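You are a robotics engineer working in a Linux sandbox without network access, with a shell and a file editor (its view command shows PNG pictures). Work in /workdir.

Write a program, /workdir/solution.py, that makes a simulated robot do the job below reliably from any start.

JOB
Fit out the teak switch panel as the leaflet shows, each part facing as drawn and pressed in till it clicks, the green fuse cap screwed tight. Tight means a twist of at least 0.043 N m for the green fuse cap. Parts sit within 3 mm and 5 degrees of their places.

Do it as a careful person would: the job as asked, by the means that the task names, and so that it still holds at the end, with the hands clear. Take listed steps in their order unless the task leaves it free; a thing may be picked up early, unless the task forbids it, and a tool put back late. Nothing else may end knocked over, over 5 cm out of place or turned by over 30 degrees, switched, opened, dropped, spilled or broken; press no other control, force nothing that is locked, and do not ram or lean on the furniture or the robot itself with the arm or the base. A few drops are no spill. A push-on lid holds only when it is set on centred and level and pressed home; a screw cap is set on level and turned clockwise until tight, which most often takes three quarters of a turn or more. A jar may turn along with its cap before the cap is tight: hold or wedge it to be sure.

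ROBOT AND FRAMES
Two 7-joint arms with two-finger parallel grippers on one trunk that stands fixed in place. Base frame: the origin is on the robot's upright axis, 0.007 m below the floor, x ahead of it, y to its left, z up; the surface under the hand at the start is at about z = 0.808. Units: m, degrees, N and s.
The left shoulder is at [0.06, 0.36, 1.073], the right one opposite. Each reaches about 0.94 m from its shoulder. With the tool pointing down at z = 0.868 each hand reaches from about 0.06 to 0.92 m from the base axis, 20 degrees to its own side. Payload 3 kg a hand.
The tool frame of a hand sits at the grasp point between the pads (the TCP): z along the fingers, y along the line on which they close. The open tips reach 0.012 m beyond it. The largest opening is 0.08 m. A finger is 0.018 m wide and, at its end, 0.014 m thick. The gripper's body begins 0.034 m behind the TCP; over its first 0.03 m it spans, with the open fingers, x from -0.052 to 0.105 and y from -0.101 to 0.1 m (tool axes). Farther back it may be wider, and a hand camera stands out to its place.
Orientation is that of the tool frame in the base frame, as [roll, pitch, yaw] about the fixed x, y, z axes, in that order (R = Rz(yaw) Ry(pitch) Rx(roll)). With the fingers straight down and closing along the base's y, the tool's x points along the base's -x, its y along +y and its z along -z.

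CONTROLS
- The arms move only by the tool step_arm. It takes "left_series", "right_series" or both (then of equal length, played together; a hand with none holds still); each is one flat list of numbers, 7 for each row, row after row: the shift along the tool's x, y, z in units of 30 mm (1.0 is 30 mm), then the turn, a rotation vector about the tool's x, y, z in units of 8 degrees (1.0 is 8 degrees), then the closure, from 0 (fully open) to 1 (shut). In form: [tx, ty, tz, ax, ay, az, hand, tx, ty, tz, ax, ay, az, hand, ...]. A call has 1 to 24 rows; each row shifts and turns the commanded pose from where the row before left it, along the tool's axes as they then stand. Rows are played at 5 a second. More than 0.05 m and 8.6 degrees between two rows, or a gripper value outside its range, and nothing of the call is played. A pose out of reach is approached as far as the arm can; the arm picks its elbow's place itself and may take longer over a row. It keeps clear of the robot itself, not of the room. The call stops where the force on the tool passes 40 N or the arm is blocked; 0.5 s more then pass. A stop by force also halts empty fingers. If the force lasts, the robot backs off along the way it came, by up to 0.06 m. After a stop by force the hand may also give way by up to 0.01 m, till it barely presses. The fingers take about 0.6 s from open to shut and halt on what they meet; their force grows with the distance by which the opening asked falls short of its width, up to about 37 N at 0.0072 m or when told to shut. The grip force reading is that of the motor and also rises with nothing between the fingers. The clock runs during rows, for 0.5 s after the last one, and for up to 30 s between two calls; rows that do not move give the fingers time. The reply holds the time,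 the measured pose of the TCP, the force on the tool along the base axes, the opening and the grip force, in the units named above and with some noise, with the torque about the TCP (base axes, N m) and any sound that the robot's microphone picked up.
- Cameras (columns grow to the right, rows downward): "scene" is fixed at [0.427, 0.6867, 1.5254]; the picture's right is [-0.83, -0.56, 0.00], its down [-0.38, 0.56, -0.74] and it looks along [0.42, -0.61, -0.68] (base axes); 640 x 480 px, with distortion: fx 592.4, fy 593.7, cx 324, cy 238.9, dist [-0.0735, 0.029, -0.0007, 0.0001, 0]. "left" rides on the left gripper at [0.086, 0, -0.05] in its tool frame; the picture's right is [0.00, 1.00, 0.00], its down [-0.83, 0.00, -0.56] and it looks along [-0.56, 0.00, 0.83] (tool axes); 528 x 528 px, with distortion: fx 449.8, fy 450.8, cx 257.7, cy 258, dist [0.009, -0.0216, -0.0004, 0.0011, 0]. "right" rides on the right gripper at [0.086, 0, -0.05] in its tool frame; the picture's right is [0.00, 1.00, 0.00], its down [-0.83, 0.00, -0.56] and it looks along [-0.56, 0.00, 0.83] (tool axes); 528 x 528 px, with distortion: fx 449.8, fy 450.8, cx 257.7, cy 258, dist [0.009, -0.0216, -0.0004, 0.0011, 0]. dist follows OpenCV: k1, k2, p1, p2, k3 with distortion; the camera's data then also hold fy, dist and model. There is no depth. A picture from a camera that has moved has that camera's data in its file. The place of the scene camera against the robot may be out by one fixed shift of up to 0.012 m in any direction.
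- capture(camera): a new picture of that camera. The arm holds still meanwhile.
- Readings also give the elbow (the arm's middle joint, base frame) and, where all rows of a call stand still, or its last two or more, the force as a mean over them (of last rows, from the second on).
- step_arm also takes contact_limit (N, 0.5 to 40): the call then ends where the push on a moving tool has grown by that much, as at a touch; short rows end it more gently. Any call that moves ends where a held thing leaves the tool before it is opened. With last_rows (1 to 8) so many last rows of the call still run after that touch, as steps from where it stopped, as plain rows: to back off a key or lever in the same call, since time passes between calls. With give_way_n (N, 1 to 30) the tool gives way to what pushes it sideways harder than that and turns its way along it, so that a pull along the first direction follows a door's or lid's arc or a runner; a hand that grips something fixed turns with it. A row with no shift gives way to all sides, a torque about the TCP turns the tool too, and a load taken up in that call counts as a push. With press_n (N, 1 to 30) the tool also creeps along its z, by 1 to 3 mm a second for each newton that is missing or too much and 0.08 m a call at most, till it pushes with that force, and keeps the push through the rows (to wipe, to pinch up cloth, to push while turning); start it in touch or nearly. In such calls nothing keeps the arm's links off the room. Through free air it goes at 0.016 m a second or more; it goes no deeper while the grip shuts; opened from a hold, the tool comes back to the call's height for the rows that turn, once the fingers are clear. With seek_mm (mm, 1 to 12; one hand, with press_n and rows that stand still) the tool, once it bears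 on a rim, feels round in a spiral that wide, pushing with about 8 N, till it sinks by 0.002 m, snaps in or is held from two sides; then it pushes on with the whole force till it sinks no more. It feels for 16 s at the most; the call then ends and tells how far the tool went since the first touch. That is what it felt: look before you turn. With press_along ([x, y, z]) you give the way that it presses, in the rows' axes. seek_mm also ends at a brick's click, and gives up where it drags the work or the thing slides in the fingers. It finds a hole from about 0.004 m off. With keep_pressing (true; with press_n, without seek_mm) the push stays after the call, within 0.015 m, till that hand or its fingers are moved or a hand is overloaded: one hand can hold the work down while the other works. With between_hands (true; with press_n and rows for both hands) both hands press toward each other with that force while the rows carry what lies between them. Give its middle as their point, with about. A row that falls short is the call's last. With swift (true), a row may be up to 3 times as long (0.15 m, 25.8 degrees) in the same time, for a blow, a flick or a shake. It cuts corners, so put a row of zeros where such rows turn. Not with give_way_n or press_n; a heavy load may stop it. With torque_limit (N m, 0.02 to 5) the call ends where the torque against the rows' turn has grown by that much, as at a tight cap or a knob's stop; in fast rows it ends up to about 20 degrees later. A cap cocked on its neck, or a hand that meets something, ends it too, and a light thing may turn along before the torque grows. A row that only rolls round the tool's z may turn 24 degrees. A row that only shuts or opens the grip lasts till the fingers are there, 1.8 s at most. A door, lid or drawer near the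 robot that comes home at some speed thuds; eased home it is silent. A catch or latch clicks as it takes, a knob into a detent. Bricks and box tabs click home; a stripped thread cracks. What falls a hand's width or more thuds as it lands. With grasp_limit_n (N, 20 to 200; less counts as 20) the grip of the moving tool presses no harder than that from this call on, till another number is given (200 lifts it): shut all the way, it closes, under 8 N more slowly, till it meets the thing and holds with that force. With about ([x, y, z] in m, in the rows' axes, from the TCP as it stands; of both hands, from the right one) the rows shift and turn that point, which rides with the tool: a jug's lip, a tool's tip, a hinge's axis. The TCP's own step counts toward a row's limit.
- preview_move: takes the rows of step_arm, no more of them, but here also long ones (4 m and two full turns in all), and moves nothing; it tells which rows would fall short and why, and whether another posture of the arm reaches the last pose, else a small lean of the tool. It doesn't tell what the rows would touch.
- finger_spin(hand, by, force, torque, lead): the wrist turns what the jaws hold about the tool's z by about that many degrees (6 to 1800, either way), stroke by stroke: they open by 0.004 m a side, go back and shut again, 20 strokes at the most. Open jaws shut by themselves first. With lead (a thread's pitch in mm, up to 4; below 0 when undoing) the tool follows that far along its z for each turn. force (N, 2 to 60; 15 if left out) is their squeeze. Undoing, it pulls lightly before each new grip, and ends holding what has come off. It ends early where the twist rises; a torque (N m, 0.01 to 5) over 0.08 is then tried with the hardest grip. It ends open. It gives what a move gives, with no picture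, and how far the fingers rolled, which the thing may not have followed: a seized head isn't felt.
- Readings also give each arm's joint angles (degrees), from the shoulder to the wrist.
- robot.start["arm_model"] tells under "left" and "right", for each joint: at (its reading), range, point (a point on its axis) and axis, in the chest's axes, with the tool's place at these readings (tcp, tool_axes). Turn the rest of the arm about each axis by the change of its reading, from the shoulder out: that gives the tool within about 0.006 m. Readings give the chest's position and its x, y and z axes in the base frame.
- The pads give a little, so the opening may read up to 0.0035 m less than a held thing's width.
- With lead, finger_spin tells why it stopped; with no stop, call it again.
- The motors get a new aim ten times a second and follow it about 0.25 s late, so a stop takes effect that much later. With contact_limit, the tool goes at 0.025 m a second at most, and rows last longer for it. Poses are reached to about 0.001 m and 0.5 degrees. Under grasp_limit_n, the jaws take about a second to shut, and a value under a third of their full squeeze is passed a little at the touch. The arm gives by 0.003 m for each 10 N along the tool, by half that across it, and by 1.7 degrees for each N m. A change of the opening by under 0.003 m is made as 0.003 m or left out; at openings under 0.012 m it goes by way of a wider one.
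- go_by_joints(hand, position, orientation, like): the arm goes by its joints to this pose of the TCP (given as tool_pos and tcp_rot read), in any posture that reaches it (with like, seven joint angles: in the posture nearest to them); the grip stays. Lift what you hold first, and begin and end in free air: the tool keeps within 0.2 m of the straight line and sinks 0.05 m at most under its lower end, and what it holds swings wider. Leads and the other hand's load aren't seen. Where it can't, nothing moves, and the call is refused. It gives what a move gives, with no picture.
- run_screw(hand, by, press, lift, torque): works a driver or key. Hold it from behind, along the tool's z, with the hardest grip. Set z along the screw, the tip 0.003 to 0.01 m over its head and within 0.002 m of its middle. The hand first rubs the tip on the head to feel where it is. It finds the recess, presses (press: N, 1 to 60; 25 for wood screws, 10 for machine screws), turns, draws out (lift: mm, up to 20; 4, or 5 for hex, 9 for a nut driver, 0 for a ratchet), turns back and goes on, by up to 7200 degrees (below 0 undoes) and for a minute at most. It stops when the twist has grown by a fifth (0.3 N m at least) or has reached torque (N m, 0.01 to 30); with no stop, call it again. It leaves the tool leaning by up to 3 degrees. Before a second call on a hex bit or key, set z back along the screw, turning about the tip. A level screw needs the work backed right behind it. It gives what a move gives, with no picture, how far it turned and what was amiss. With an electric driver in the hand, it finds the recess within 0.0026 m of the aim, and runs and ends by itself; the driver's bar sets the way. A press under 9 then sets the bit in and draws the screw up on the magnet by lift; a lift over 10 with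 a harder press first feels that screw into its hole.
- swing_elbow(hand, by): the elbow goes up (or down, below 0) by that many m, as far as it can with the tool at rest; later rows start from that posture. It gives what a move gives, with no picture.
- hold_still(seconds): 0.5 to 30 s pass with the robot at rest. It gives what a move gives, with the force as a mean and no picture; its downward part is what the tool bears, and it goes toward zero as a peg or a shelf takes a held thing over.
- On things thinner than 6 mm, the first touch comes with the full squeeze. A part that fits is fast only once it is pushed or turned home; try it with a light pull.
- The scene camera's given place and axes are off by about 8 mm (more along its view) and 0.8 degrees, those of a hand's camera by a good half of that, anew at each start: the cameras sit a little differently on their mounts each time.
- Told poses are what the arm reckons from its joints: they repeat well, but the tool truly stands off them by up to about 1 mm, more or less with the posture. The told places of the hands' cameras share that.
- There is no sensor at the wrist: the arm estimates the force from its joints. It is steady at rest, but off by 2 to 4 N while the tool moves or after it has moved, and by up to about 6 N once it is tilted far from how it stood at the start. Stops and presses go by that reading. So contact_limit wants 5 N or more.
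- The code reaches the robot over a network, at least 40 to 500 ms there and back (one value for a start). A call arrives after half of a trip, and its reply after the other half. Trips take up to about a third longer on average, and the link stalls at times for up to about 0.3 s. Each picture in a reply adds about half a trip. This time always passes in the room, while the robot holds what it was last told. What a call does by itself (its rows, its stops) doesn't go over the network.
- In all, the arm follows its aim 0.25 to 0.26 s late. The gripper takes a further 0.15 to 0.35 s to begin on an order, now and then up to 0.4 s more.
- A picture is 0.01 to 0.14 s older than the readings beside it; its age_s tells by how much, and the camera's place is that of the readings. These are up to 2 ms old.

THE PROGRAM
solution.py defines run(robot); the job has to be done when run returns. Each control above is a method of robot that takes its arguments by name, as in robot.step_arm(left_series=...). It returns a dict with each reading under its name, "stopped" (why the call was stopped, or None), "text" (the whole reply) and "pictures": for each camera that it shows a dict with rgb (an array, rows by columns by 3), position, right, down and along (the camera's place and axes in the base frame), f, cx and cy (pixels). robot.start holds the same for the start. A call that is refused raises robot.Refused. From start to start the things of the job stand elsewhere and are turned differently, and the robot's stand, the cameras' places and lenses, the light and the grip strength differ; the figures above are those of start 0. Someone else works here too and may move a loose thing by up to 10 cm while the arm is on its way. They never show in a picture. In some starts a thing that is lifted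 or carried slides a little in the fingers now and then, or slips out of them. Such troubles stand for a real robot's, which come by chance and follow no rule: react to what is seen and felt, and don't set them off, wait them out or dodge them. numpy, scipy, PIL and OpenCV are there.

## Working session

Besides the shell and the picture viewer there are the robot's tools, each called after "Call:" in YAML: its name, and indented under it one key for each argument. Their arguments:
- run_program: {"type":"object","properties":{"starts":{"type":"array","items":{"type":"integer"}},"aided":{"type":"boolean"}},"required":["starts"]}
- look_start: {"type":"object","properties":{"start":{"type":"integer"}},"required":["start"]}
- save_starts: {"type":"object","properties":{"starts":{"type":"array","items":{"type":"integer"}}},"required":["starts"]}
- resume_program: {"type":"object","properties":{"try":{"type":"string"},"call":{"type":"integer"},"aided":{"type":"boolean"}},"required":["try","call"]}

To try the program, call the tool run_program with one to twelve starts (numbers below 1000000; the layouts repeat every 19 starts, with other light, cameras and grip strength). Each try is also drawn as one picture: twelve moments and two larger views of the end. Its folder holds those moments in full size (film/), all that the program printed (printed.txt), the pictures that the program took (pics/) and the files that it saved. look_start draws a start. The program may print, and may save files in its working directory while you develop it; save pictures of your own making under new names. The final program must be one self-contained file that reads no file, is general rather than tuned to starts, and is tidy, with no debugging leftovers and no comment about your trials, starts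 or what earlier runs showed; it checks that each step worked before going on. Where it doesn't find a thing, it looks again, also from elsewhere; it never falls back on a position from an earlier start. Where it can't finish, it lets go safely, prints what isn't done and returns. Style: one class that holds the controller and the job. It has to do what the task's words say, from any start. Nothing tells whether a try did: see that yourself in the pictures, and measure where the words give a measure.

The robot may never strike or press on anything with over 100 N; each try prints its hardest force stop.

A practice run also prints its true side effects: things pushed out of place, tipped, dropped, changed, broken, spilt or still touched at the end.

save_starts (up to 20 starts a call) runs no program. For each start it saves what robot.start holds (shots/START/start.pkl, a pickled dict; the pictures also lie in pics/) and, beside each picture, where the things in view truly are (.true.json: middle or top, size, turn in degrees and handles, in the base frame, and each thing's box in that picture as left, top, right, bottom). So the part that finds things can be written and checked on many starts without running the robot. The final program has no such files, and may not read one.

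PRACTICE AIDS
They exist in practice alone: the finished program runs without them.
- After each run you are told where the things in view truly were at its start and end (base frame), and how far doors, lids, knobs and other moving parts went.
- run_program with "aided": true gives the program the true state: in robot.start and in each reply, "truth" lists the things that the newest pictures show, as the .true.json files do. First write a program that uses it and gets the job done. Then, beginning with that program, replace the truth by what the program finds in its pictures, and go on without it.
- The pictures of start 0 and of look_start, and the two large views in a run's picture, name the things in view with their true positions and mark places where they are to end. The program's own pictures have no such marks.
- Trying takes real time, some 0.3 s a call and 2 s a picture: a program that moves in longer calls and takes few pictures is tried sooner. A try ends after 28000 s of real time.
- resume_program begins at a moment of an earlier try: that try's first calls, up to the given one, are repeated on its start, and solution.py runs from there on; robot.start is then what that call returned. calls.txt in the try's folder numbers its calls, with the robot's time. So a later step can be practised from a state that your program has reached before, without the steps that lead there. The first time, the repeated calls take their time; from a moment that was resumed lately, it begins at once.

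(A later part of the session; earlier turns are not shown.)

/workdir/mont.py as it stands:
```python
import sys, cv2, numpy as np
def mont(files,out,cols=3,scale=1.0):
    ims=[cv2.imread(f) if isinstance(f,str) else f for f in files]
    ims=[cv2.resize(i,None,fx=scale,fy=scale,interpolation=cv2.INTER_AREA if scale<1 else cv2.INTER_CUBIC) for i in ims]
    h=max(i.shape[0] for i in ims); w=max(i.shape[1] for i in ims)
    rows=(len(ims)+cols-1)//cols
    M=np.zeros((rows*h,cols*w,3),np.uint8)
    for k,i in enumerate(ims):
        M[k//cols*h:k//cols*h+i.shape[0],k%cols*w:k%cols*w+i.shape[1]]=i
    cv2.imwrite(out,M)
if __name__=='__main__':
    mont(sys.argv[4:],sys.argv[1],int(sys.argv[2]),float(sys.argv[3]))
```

```bash
cd /workdir; python3 mont.py v/a.png 3 1 runs/002_start1/pics/000_{scene,right,left}.png; ls -R runs; python3 - <<'E'
import pickle
for s in range(19):
    d=pickle.load(open(f'shots/{s}/start.pkl','rb'))
    p=d['pictures']
    print(s,d['left_tool_pos'],d['right_tool_pos'],d['chest position'],d['chest axes'][0],[ (round(p[c]['f']),round(p[c]['cx']),round(p[c]['cy']),p[c]['rgb'].shape[:2]) for c in ('left','right')],p['scene']['position'])
E
```

```text
runs:
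002_start1

runs/002_start1:
pics

runs/002_start1/pics:
000_left.json
000_left.png
000_right.json
000_right.png
000_scene.json
000_scene.png
0 [0.4516, 0.3134, 1.0657] [0.5969, -0.0992, 1.0982] [-0.0, -0.0, 1.073] [1.0, -0.0005, 0.0] [(450, 258, 258, (528, 528)), (450, 258, 258, (528, 528))] [0.427  0.6867 1.5254]
1 [0.4945, 0.3468, 1.1037] [0.6606, -0.0834, 1.1213] [0.0002, -0.0, 1.0731] [1.0, 0.0, 0.0] [(450, 258, 258, (528, 528)), (450, 258, 258, (528, 528))] [ 0.2885 -0.5694  1.5034]
2 [0.5411, 0.3349, 1.1289] [0.5912, -0.1469, 1.0961] [-0.0001, 0.0003, 1.073] [1.0, 0.0004, 0.0] [(450, 258, 258, (528, 528)), (450, 258, 258, (528, 528))] [ 0.4143 -0.1753  1.852 ]
3 [0.503, 0.1947, 1.0716] [0.5898, -0.1714, 1.0822] [-0.0, 0.0001, 1.073] [1.0, -0.0002, 0.0] [(450, 258, 258, (528, 528)), (450, 258, 258, (528, 528))] [ 0.1274 -0.6612  1.3467]
4 [0.5336, 0.2663, 1.1254] [0.5065, -0.1815, 1.1023] [-0.0001, 0.0001, 1.073] [1.0, 0.0003, 0.0] [(450, 258, 258, (528, 528)), (450, 258, 258, (528, 528))] [ 0.1034 -0.9559  1.684 ]
5 [0.5092, 0.3398, 1.055] [0.4091, -0.0345, 1.0996] [0.0, 0.0001, 1.073] [1.0, 0.0, 0.0] [(450, 258, 258, (528, 528)), (450, 258, 258, (528, 528))] [ 0.1688 -0.8417  1.6993]
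6 [0.4932, 0.3445, 1.0751] [0.5714, -0.1087, 1.1206] [0.0, -0.0001, 1.073] [1.0, 0.0001, 0.0] [(450, 258, 258, (528, 528)), (450, 258, 258, (528, 528))] [ 0.4594 -0.6936  1.5724]
7 [0.544, 0.2717, 1.1126] [0.5751, -0.2019, 1.1663] [0.0001, 0.0001, 1.0729] [1.0, 0.0, 0.0] [(450, 258, 258, (528, 528)), (450, 258, 258, (528, 528))] [ 0.215  -0.6355  1.5139]
8 [0.3975, 0.4101, 1.0766] [0.5733, -0.0398, 1.0605] [-0.0002, 0.0, 1.073] [1.0, -0.0005, 0.0] [(450, 258, 258, (528, 528)), (450, 258, 258, (528, 528))] [0.0579 0.7558 1.886 ]
9 [0.5017, 0.4209, 1.1092] [0.6293, -0.1125, 1.0831] [-0.0, -0.0002, 1.0729] [1.0, -0.0001, 0.0] [(450, 258, 258, (528, 528)), (450, 258, 258, (528, 528))] [ 0.215  -0.663   1.2535]
10 [0.5194, 0.36, 1.1008] [0.6203, -0.0832, 1.1305] [0.0001, -0.0002, 1.0728] [1.0, 0.0, 0.0] [(450, 258, 258, (528, 528)), (450, 258, 258, (528, 528))] [ 0.339  -0.6074  1.5247]
11 [0.4819, 0.2909, 1.1184] [0.5621, -0.1433, 1.1161] [-0.0001, 0.0001, 1.0731] [1.0, 0.0, 0.0] [(450, 258, 258, (528, 528)), (450, 258, 258, (528, 528))] [0.345  0.6805 1.9183]
12 [0.6309, 0.2919, 1.097] [0.5488, -0.221, 1.1057] [-0.0, -0.0001, 1.0731] [1.0, -0.0001, 0.0] [(450, 258, 258, (528, 528)), (450, 258, 258, (528, 528))] [ 0.1563 -1.1018  1.4922]
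13 [0.4743, 0.208, 1.0824] [0.5268, -0.2221, 1.0705] [-0.0001, 0.0001, 1.0731] [1.0, 0.0, 0.0] [(450, 258, 258, (528, 528)), (450, 258, 258, (528, 528))] [0.3871 0.4279 1.6648]
14 [0.4987, 0.2498, 1.1435] [0.6555, -0.2196, 1.1406] [-0.0002, -0.0001, 1.073] [1.0, -0.0001, 0.0] [(450, 258, 258, (528, 528)), (450, 258, 258, (528, 528))] [0.3314 0.6087 1.9824]
15 [0.4087, 0.3518, 1.1191] [0.6368, -0.1345, 1.1447] [0.0, 0.0001, 1.073] [1.0, 0.0003, 0.0] [(450, 258, 258, (528, 528)), (450, 258, 258, (528, 528))] [0.4172 0.6656 1.5394]
16 [0.4582, 0.2654, 1.079] [0.508, -0.1468, 1.0942] [0.0001, -0.0, 1.0731] [1.0, 0.0, 0.0] [(450, 258, 258, (528, 528)), (450, 258, 258, (528, 528))] [0.3329 0.4341 1.7074]
17 [0.4133, 0.3246, 1.0689] [0.5907, -0.1088, 1.1244] [0.0001, -0.0001, 1.073] [1.0, 0.0002, 0.0] [(450, 258, 258, (528, 528)), (450, 258, 258, (528, 528))] [0.4463 0.5629 1.706 ]
18 [0.4267, 0.3511, 1.1156] [0.5449, -0.0435, 1.1393] [-0.0, -0.0, 1.073] [1.0, 0.0, 0.0] [(450, 258, 258, (528, 528)), (450, 258, 258, (528, 528))] [ 0.4214 -0.7271  1.4476]
```

View /workdir/v/a.png

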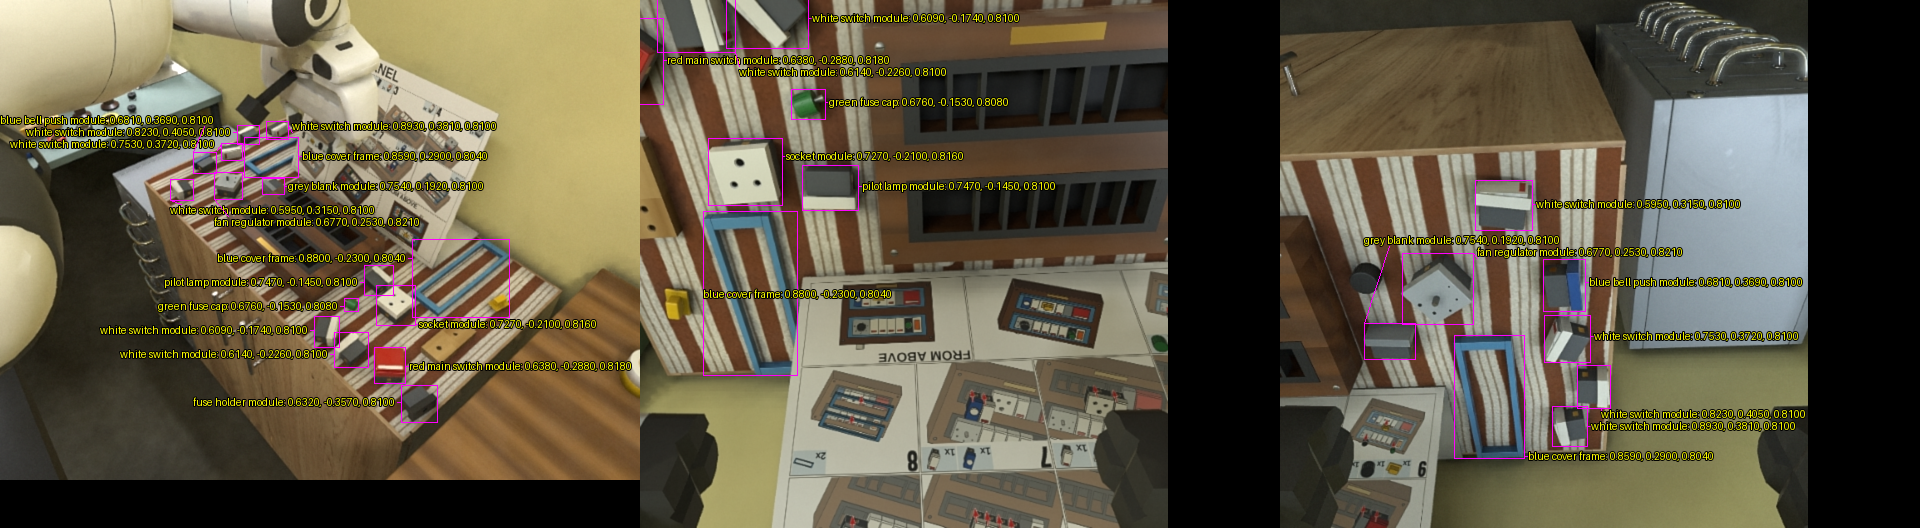

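```bash
cd /workdir; cat > base.py <<'E'
import numpy as np, cv2, pickle, time, json
from scipy.spatial.transform import Rotation as Rot

def rpy(a): return Rot.from_euler('xyz',a,degrees=True).as_matrix()
def rx(a): return rpy([a,0,0])
def ry(a): return rpy([0,a,0])
def rz(a): return rpy([0,0,a])
def pose(R=None,p=None):
    T=np.eye(4)
    if R is not None: T[:3,:3]=R
    if p is not None: T[:3,3]=p
    return T
DOWN=rpy([180,0,180])
CAM=pose(np.array([[0,1,0],[-0.829,0,-0.559],[-0.559,0,0.829]]).T,[0.086,0,-0.05])
def ray(c,uv):
    K=np.array([[c['f'],0,c['cx']],[0,c['fy'],c['cy']],[0,0,1]])
    n=cv2.undistortPoints(np.array(uv,float).reshape(-1,1,2),K,np.array(c['dist'],float)).reshape(-1,2)
    return n[:,:1]*np.array(c['right'])+n[:,1:]*np.array(c['down'])+np.array(c['along'])
def onz(c,uv,z):
    d=ray(c,uv); p=np.array(c['position'])
    return p+d*((z-p[2])/d[:,2:3])
def proj(c,P):
    P=np.array(P,float).reshape(-1,3)-np.array(c['position'])
    z=P@np.array(c['along']); x=P@np.array(c['right'])/z; y=P@np.array(c['down'])/z
    k1,k2,p1,p2,k3=c['dist']; r=x*x+y*y; g=1+k1*r+k2*r*r
    return np.stack([c['f']*(x*g+2*p1*x*y+p2*(r+2*x*x))+c['cx'],c['fy']*(y*g+p1*(r+2*y*y)+2*p2*x*y)+c['cy']],1)
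class Bot:
    def __init__(s,robot):
        s.r=robot; s.st=robot.start; s.grip={'left':0.,'right':0.}; s.shots=[]
        for h in s.grip:
            if s.st[h+'_opening']<0.075: s.grip[h]=1-s.st[h+'_opening']/0.08 if s.st[h+'_gripper_force']<5 else 1.
    def T(s,h): return pose(rpy(s.st[h+'_tcp_rot']),s.st[h+'_tool_pos'])
    def rows(s,A,B,g,step=0.045,turn=8.):
        rv=Rot.from_matrix(A[:3,:3].T@B[:3,:3]).as_rotvec(); d=B[:3,3]-A[:3,3]
        n=max(1,int(np.ceil(np.linalg.norm(d)/step)),int(np.ceil(np.degrees(np.linalg.norm(rv))/turn)))
        out=[]
        for i in range(n):
            R=A[:3,:3]@Rot.from_rotvec(rv*i/n).as_matrix()
            out.append(list(R.T@d/n/0.03)+list(np.degrees(rv)/n/8)+[g])
        return out
    def play(s,h,rows,**k):
        for i in range(0,len(rows),24):
            s.st=s.r.step_arm(**{h+'_series':[float(v) for r in rows[i:i+24] for v in r]},**k)
            if s.st['stopped']: print('  stopped',s.st['stopped']); break
        return s.st
    def move(s,h,*Ts,g=None,step=0.045,turn=8.,still=0,**k):
        if g is not None: s.grip[h]=g
        A=s.T(h); rows=[]
        for B in Ts: rows+=s.rows(A,B,s.grip[h],step,turn); A=B
        rows+=[[0]*6+[s.grip[h]]]*still
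        s.play(h,rows,**k)
        E=s.T(h)
        print('move',h,np.round(A[:3,3],4),'err mm',np.round((E[:3,3]-A[:3,3])*1000,1),'deg %.2f'%np.degrees(Rot.from_matrix(E[:3,:3].T@A[:3,:3]).magnitude()),'F',s.st[h+'_force'],'op',s.st[h+'_opening'],'t',s.st['clock'],'q',s.st[h+'_joint angles'])
        return s.st
    def shot(s,h,tag=''):
        r=s.r.capture(camera=h); c=dict(r['pictures'][h]); c['tag']=tag; c['hand']=h
        if h+'_tool_pos' in r: s.st=r
        if h!='scene': c['T']=s.T(h); c['opening']=s.st[h+'_opening']; c['q']=s.st[h+'_joint angles']
        c['truth']=r.get('truth')
        s.shots.append(c); return c
    def save(s,name='shots.pkl'): pickle.dump(s.shots,open(name,'wb'))
def look(R,target,dist):
    along=R@CAM[:3,2]
    return pose(R,np.array(target)-along*dist-R@CAM[:3,3])
E
python3 - <<'E'
from base import *
d=pickle.load(open('shots/0/start.pkl','rb'))
c=d['pictures']['scene']
b=onz(c,[(242,315),(375,190)],0.807); print(b)
u=b[1]-b[0]; u/=np.linalg.norm(u)
for p,uv in zip(b,[(164,141),(336,38)]):
    r=ray(c,[uv])[0]; t=(p-c['position'])@u/(r@u); print(c['position']+t*r)
print(onz(c,[(91,355),(345,478),(365,128)],0.807))
c=d['pictures']['right']
print(onz(c,[(183,380),(500,380),(100,112),(30,445)],0.807))
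E
```

```text
[[ 0.87440357  0.26131031  0.807     ]
 [ 0.86468601 -0.13115681  0.807     ]]
[0.97765522 0.25875378 1.09070175]
[ 0.96292602 -0.13358925  1.09320014]
[[ 1.01044068  0.45003983  0.807     ]
 [ 0.59590012  0.39298387  0.807     ]
 [ 0.9990641  -0.31348447  0.807     ]]
[[ 0.90989393 -0.18570632  0.807     ]
 [ 0.90990774  0.17165393  0.807     ]
 [ 0.61069725 -0.22025326  0.807     ]
 [ 1.03382156 -0.39463017  0.807     ]]
```

```bash
cd /workdir; cat > exp1.py <<'E'
def run(robot):
    b=Bot(robot)
    print(robot.start.keys()); print([a for a in dir(robot) if not a.startswith('_')])
    for t in robot.start.get('truth',[]): print(t)
    R=ry(-36)@DOWN
    def lp(y,v): return [0.91+0.342*v,y,0.807+0.94*v]
    b.move('right',look(R,lp(0.02,0.15),0.38)); print(b.st['text']); print(b.st.keys(), b.st.get('pictures',{}).keys())
    c=b.shot('right'); print(c['truth'])
    for v,ys in ((0.21,(-0.1,0.02,0.14)),(0.08,(0.14,0.02,-0.1))):
        for y in ys:
            b.move('right',look(R,lp(y,v),0.17)); b.shot('right')
    b.move('right',look(R,lp(0.02,0.15),0.38))
    R=ry(34)@DOWN
    b.move('right',look(R,[0.75,0.02,0.84],0.3)); c=b.shot('right'); print(c['truth'])
    b.move('right',look(R,[0.75,-0.25,0.81],0.3)); c=b.shot('right'); print(c['truth'])
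    b.move('left',look(R,[0.75,0.3,0.81],0.3)); c=b.shot('left'); print(c['truth'])
    b.save()
E
cat base.py exp1.py > solution.py
```

```text
(no output)
```

Call:
run_program:
  starts: [0]
  aided: true

```text
start 0: the program ran to its end; ended at 22 s after 21 calls; force stops 0; side effects: none; picture: runs/003_start0/film.png
truly, at the start (base frame, m): pilot lamp module middle [0.673, -0.128, 0.824], turned -103.0 degrees; fuse holder module middle [0.652, -0.207, 0.818], turned 139.0 degrees; white switch module middle [0.654, 0.212, 0.825], turned -101.0 degrees; white switch module middle [0.653, 0.279, 0.818], turned 36.0 degrees; white switch module middle [0.741, 0.376, 0.818], turned 94.0 degrees; white switch module middle [0.724, 0.326, 0.818], turned 51.0 degrees; fan regulator module middle [0.773, 0.205, 0.828], turned -85.0 degrees; red main switch module middle [0.756, -0.182, 0.825], turned -104.0 degrees; grey blank module middle [0.78, 0.274, 0.818], turned 179.0 degrees; white switch module middle [0.885, -0.3, 0.818], turned 124.0 degrees; socket module middle [0.825, -0.154, 0.823], turned 85.0 degrees; white switch module middle [0.669, -0.288, 0.818], turned 55.0 degrees; blue bell push module middle [0.912, 0.377, 0.818], turned -152.0 degrees; blue cover frame middle [0.91, 0.297, 0.812], turned 0.0 degrees; blue cover frame middle [0.909, -0.223, 0.812], turned 0.0 degrees; green fuse cap middle [0.975, -0.286, 0.816], turned -110.0 degrees
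truly, at the end (base frame, m): pilot lamp module middle [0.673, -0.128, 0.824], turned -103.0 degrees; white switch module middle [0.654, 0.212, 0.825], turned -101.0 degrees; white switch module middle [0.653, 0.279, 0.818], turned 36.0 degrees; white switch module middle [0.741, 0.376, 0.818], turned 94.0 degrees; white switch module middle [0.724, 0.326, 0.818], turned 51.0 degrees; fan regulator module middle [0.773, 0.205, 0.828], turned -85.0 degrees; red main switch module middle [0.756, -0.182, 0.825], turned -104.0 degrees; grey blank module middle [0.78, 0.274, 0.818], turned 179.0 degrees; white switch module middle [0.885, -0.3, 0.818], turned 124.0 degrees; socket module middle [0.825, -0.154, 0.823], turned 85.0 degrees; blue bell push module middle [0.912, 0.377, 0.818], turned -152.0 degrees; blue cover frame middle [0.91, 0.297, 0.812], turned 0.0 degrees; blue cover frame middle [0.909, -0.223, 0.812], turned 0.0 degrees; green fuse cap middle [0.975, -0.286, 0.816], turned -110.0 degrees; black regulator knob middle [0.831, 0.37, 0.815], turned -160.0 degrees; yellow socket guard middle [0.938, -0.223, 0.819], turned 90.0 degrees
5.90 F [0.7, -0.4, 0.9] op 0.08 t 21.1 q [3.5, 60.4, 2.1, 28.0, 0.4, 119.7, 5.0]
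[{'name': 'pilot lamp module', 'centre': [0.673, -0.128, 0.824], 'size': [0.022, 0.045, 0.035], 'yaw': -103.0, 'tilt': 0, 'foot_top_z': [0.807, 0.842]}, {'name': 'fuse holder module', 'centre': [0.652, -0.207, 0.818], 'size': [0.022, 0.045, 0.033], 'yaw': 139.0, 'tilt': 85, 'foot_top_z': [0.805, 0.83]}, {'name': 'white switch module', 'centre': [0.654, 0.212, 0.825], 'size': [0.022, 0.045, 0.036], 'yaw': -101.0, 'tilt': 0, 'foot_top_z': [0.807, 0.843]}, {'name': 'white switch module', 'centre': [0.653, 0.279, 0.818], 'size': [0.022, 0.045, 0.036], 'yaw': 36.0, 'tilt': 85, 'foot_top_z': [0.805, 0.831]}, {'name': 'white switch module', 'centre': [0.741, 0.376, 0.818], 'size': [0.022, 0.045, 0.036], 'yaw': 94.0, 'tilt': 85, 'foot_top_z': [0.805, 0.831]}, {'name': 'white switch module', 'centre': [0.724, 0.326, 0.818], 'size': [0.022, 0.045, 0.036], 'yaw': 51.0, 'tilt': 85, 'foot_top_z': [0.805, 0.831]}, {'name': 'fan regulator module', 'centre': [0.773, 0.205, 0.828], 'size': [0.045, 0.045, 0.042], 'yaw': -85.0, 'tilt': 0, 'foot_top_z': [0.807, 0.849]}, {'name': 'red main switch module', 'centre': [0.756, -0.182, 0.825], 'size': [0.045, 0.045, 0.036], 'yaw': -104.0, 'tilt': 0, 'foot_top_z': [0.807, 0.843]}, {'name': 'grey blank module', 'centre': [0.78, 0.274, 0.818], 'size': [0.022, 0.045, 0.033], 'yaw': 179.0, 'tilt': 85, 'foot_top_z': [0.805, 0.83]}, {'name': 'white switch module', 'centre': [0.885, -0.3, 0.818], 'size': [0.022, 0.045, 0.036], 'yaw': 124.0, 'tilt': 85, 'foot_top_z': [0.805, 0.831]}, {'name': 'socket module', 'centre': [0.825, -0.154, 0.823], 'size': [0.045, 0.045, 0.033], 'yaw': 85.0, 'tilt': 0, 'foot_top_z': [0.807, 0.84]}, {'name': 'white switch module', 'centre': [0.669, -0.288, 0.818], 'size': [0.022, 0.045, 0.036], 'yaw': 55.0, 'tilt': 85, 'foot_top_z':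 [0.805, 0.831]}, {'name': 'blue bell push module', 'centre': [0.912, 0.377, 0.818], 'size': [0.022, 0.045, 0.036], 'yaw': -152.0, 'tilt': 85, 'foot_top_z': [0.805, 0.831]}, {'name': 'blue cover frame', 'centre': [0.91, 0.297, 0.812], 'size': [0.208, 0.06, 0.01], 'yaw': 0.0, 'tilt': 0, 'foot_top_z': [0.807, 0.817]}, {'name': 'blue cover frame', 'centre': [0.909, -0.223, 0.812], 'size': [0.208, 0.06, 0.01], 'yaw': 0.0, 'tilt': 0, 'foot_top_z': [0.807, 0.817]}, {'name': 'green fuse cap', 'centre': [0.975, -0.286, 0.816], 'size': [0.018, 0.018, 0.024], 'yaw': -110.0, 'tilt': 91, 'foot_top_z': [0.807, 0.825]}]
```

```bash
cd /workdir; ls runs/003_start0 runs/003_start0/*/; cut -c1-400 runs/003_start0/printed.txt; cat runs/003_start0/calls.txt | cut -c1-200
```

```text
runs/003_start0:
calls.txt
film
film.png
pics
printed.txt
shots.pkl
solution.py

runs/003_start0/film/:
00_0s.png
01_0s.png
02_6s.png
03_6s.png
04_6s.png
05_11s.png
06_11s.png
07_17s.png
08_17s.png
09_17s.png
10_22s.png
11_22s.png

runs/003_start0/pics/:
000_left.json
000_left.png
000_right.json
000_right.png
000_scene.json
000_scene.png
002_right.json
002_right.png
004_right.json
004_right.png
007_right.json
007_right.png
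009_right.json
009_right.png
011_right.json
011_right.png
013_right.json
013_right.png
016_right.json
016_right.png
020_right.json
020_right.png
022_right.json
022_right.png
024_left.json
024_left.png
dict_keys(['stopped', 'text', 'clock', 'left_tool_pos', 'left_tcp_rot', 'left_force', 'left_torque', 'left_opening', 'left_gripper_force', 'left_joint angles', 'left_elbow', 'right_tool_pos', 'right_tcp_rot', 'right_force', 'right_torque', 'right_opening', 'right_gripper_force', 'right_joint angles', 'right_elbow', 'chest position', 'chest axes', 'truth', 'pictures', 'arm_model'])
['Refused', 'start']
{'name': 'pilot lamp module', 'centre': [0.673, -0.128, 0.824], 'size': [0.022, 0.045, 0.035], 'yaw': -103.0, 'tilt': 0, 'foot_top_z': [0.807, 0.842]}
{'name': 'fuse holder module', 'centre': [0.652, -0.207, 0.818], 'size': [0.022, 0.045, 0.033], 'yaw': 139.0, 'tilt': 85, 'foot_top_z': [0.805, 0.83]}
{'name': 'white switch module', 'centre': [0.654, 0.212, 0.825], 'size': [0.022, 0.045, 0.036], 'yaw': -101.0, 'tilt': 0, 'foot_top_z': [0.807, 0.843]}
{'name': 'white switch module', 'centre': [0.653, 0.279, 0.818], 'size': [0.022, 0.045, 0.036], 'yaw': 36.0, 'tilt': 85, 'foot_top_z': [0.805, 0.831]}
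{'name': 'white switch module', 'centre': [0.741, 0.376, 0.818], 'size': [0.022, 0.045, 0.036], 'yaw': 94.0, 'tilt': 85, 'foot_top_z': [0.805, 0.831]}
{'name': 'white switch module', 'centre': [0.724, 0.326, 0.818], 'size': [0.022, 0.045, 0.036], 'yaw': 51.0, 'tilt': 85, 'foot_top_z': [0.805, 0.831]}
{'name': 'fan regulator module', 'centre': [0.773, 0.205, 0.828], 'size': [0.045, 0.045, 0.042], 'yaw': -85.0, 'tilt': 0, 'foot_top_z': [0.807, 0.849]}
{'name': 'red main switch module', 'centre': [0.756, -0.182, 0.825], 'size': [0.045, 0.045, 0.036], 'yaw': -104.0, 'tilt': 0, 'foot_top_z': [0.807, 0.843]}
{'name': 'grey blank module', 'centre': [0.78, 0.274, 0.818], 'size': [0.022, 0.045, 0.033], 'yaw': 179.0, 'tilt': 85, 'foot_top_z': [0.805, 0.83]}
{'name': 'white switch module', 'centre': [0.885, -0.3, 0.818], 'size': [0.022, 0.045, 0.036], 'yaw': 124.0, 'tilt': 85, 'foot_top_z': [0.805, 0.831]}
{'name': 'socket module', 'centre': [0.825, -0.154, 0.823], 'size': [0.045, 0.045, 0.033], 'yaw': 85.0, 'tilt': 0, 'foot_top_z': [0.807, 0.84]}
{'name': 'white switch module', 'centre': [0.669, -0.288, 0.818], 'size': [0.022, 0.045, 0.036], 'yaw': 55.0, 'tilt': 85, 'foot_top_z': [0.805, 0.831]}
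{'name': 'blue bell push module', 'centre': [0.912, 0.377, 0.818], 'size': [0.022, 0.045, 0.036], 'yaw': -152.0, 'tilt': 85, 'foot_top_z': [0.805, 0.831]}
{'name': 'blue cover frame', 'centre': [0.91, 0.297, 0.812], 'size': [0.208, 0.06, 0.01], 'yaw': 0.0, 'tilt': 0, 'foot_top_z': [0.807, 0.817]}
{'name': 'blue cover frame', 'centre': [0.909, -0.223, 0.812], 'size': [0.208, 0.06, 0.01], 'yaw': 0.0, 'tilt': 0, 'foot_top_z': [0.807, 0.817]}
{'name': 'green fuse cap', 'centre': [0.975, -0.286, 0.816], 'size': [0.018, 0.018, 0.024], 'yaw': -110.0, 'tilt': 91, 'foot_top_z': [0.807, 0.825]}
move right [0.7032 0.02   1.0881] err mm [ 0.3  0.6 -0.5] deg 0.27 F [-2.1, 0.0, -4.3] op 0.08 t 1.9 q [32.6, 21.9, 0.0, 96.4, -33.9, 35.0, 56.2]
clock: 1.9
left_tool_pos: [0.4514, 0.3136, 1.0657]
left_tcp_rot: [180.0, 0.0, -180.0]
left_force: [1.1, -1.0, 1.5]
left_torque: [0.16, 0.21, 0.1]
left_opening: 0.08
left_gripper_force: 0.1
left_joint angles: [3.4, -26.6, 3.1, 146.5, 1.6, 60.1, 5.3]
left_elbow: [-0.0081, 0.3602, 1.392]
right_tool_pos: [0.7035, 0.0206, 1.0876]
right_tcp_rot: [-179.9, 36.2, 179.9]
right_force: [-2.1, 0.0, -4.3]
right_torque: [0.06, -0.71, -0.27]
right_opening: 0.08
right_gripper_force: 0.1
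right_joint angles: [32.6, 21.9, 0.0, 96.4, -33.9, 35.0, 56.2]
right_elbow: [0.2241, -0.2549, 1.3352]
right joints allow a turn about the tool's z of: [110.0, -270.0]
chest position: [-0.0, -0.0002, 1.073]
chest axes: [[1.0, 0.0001, 0.0001], [-0.0001, 1.0, 0.0002], [-0.0001, -0.0002, 1.0]]
dict_keys(['stopped', 'text', 'clock', 'left_tool_pos', 'left_tcp_rot', 'left_force', 'left_torque', 'left_opening', 'left_gripper_force', 'left_joint angles', 'left_elbow', 'right_tool_pos', 'right_tcp_rot', 'right_force', 'right_torque', 'right_opening', 'right_gripper_force', 'right_joint angles', 'right_elbow', "right joints allow a turn about the tool's z of", 'chest position', 'chest axes', 
[{'name': 'pilot lamp module', 'centre': [0.673, -0.128, 0.824], 'size': [0.022, 0.045, 0.035], 'yaw': -103.0, 'tilt': 0, 'foot_top_z': [0.807, 0.842]}, {'name': 'fuse holder module', 'centre': [0.652, -0.207, 0.818], 'size': [0.022, 0.045, 0.033], 'yaw': 139.0, 'tilt': 85, 'foot_top_z': [0.805, 0.83]}, {'name': 'white switch module', 'centre': [0.654, 0.212, 0.825], 'size': [0.022, 0.045, 0.036],
move right [ 0.9211 -0.1     1.0727] err mm [-1.6 -1.1 -1.1] deg 0.54 F [1.3, -0.7, -3.7] op 0.08 t 4.7 q [17.2, 65.5, 4.1, 27.3, -16.9, 53.7, 23.5]
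move right [0.9211 0.02   1.0727] err mm [  -1.4 -120.2   -1.3] deg 0.54 F [-0.1, -0.5, -4.4] op 0.08 t 6.0 q [17.3, 65.5, 4.1, 27.4, -16.9, 53.7, 23.5]
move right [0.9211 0.14   1.0727] err mm [  -3.1 -236.5   -1.2] deg 0.60 F [-0.2, -1.6, -5.2] op 0.08 t 7.4 q [18.0, 66.2, 2.8, 26.1, -15.8, 54.3, 23.5]
move right [0.8766 0.14   0.9505] err mm [  37.  -217.3  111.5] deg 0.38 F [-0.5, 0.4, -2.5] op 0.08 t 8.9 q [20.0, 67.3, 0.5, 25.4, -14.6, 53.8, 24.9]
move right [0.8766 0.02   0.9505] err mm [ 0.6 -0.8  0. ] deg 0.19 F [-0.3, 0.3, -3.3] op 0.08 t 10.8 q [29.6, 70.8, -7.7, 35.0, -14.1, 43.2, 36.8]
move right [ 0.8766 -0.1     0.9505] err mm [-0.7  1.2 -0.9] deg 0.22 F [-1.0, -0.1, -3.3] op 0.08 t 12.5 q [22.9, 51.8, -6.9, 70.1, -15.1, 24.9, 31.9]
move right [0.7032 0.02   1.0881] err mm [1.1 0.1 0.6] deg 0.46 F [-1.7, -2.6, -4.2] op 0.08 t 14.9 q [44.3, 22.4, -13.6, 96.6, -25.1, 33.5, 51.2]
move right [0.7934 0.02   1.0504] err mm [-46.3  -0.3  20.6] deg 36.50 F [-0.3, -3.5, -2.7] op 0.08 t 16.9 q [30.0, 54.9, -2.2, 34.5, 0.7, 88.4, 28.8]
[{'name': 'pilot lamp module', 'centre': [0.673, -0.128, 0.824], 'size': [0.022, 0.045, 0.035], 'yaw': -103.0, 'tilt': 0, 'foot_top_z': [0.807, 0.842]}, {'name': 'fuse holder module', 'centre': [0.652, -0.207, 0.818], 'size': [0.022, 0.045, 0.033], 'yaw': 139.0, 'tilt': 85, 'foot_top_z': [0.805, 0.83]}, {'name': 'white switch module', 'centre': [0.654, 0.212, 0.825], 'size': [0.022, 0.045, 0.036],
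move right [ 0.7934 -0.25    1.0204] err mm [-41.1 229.5  41.1] deg 31.50 F [1.6, 0.0, -2.3] op 0.08 t 18.3 q [26.1, 59.1, -1.0, 27.1, 1.9, 96.0, 25.9]
[{'name': 'pilot lamp module', 'centre': [0.673, -0.128, 0.824], 'size': [0.022, 0.045, 0.035], 'yaw': -103.0, 'tilt': 0, 'foot_top_z': [0.807, 0.842]}, {'name': 'fuse holder module', 'centre': [0.652, -0.207, 0.818], 'size': [0.022, 0.045, 0.033], 'yaw': 139.0, 'tilt': 85, 'foot_top_z': [0.805, 0.83]}, {'name': 'white switch module', 'centre': [0.654, 0.212, 0.825], 'size': [0.022, 0.045, 0.036],
move left [0.7934 0.3    1.0204] err mm [-58.4   3.6   6.8] deg 5.90 F [0.7, -0.4, 0.9] op 0.08 t 21.1 q [3.5, 60.4, 2.1, 28.0, 0.4, 119.7, 5.0]
[{'name': 'pilot lamp module', 'centre': [0.673, -0.128, 0.824], 'size': [0.022, 0.045, 0.035], 'yaw': -103.0, 'tilt': 0, 'foot_top_z': [0.807, 0.842]}, {'name': 'fuse holder module', 'centre': [0.652, -0.207, 0.818], 'size': [0.022, 0.045, 0.033], 'yaw': 139.0, 'tilt': 85, 'foot_top_z': [0.805, 0.83]}, {'name': 'white switch module', 'centre': [0.654, 0.212, 0.825], 'size': [0.022, 0.045, 0.036],
1 1.9 s step_arm
2 2.2 s capture
3 4.7 s step_arm
4 5.0 s capture
5 6.0 s step_arm
6 6.2 s capture
7 7.4 s step_arm
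8 7.6 s capture
9 8.9 s step_arm
10 9.2 s capture
11 10.8 s step_arm
12 11.1 s capture
13 12.5 s step_arm
14 12.7 s capture
15 14.9 s step_arm
16 16.9 s step_arm
17 17.0 s capture
18 18.3 s step_arm
19 18.4 s capture
20 21.1 s step_arm
21 21.4 s capture
```

View /workdir/runs/003_start0/film.png

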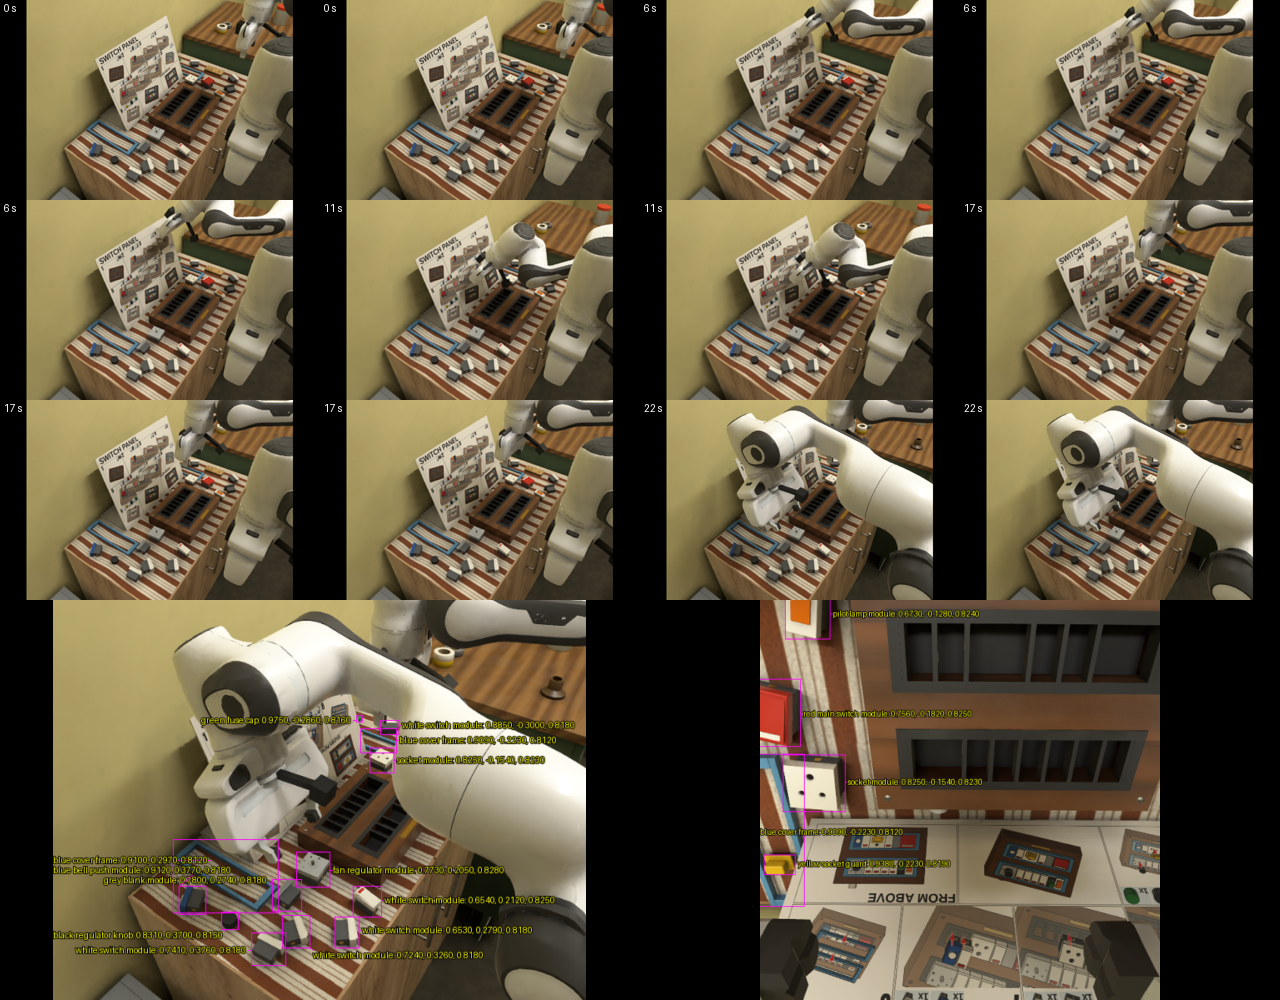

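```bash
cd /workdir; python3 - <<'E'
import pickle,cv2
from mont import mont
S=pickle.load(open('runs/003_start0/shots.pkl','rb'))
I=[s['rgb'][::-1,::-1,::-1] for s in S]
mont([I[0],I[1]],'v/a.png',2,1.9)
mont([I[5],I[6]],'v/b.png',2,1.9)
mont([I[7],I[9]],'v/c.png',2,1.9)
E
```

```text
(no output)
```

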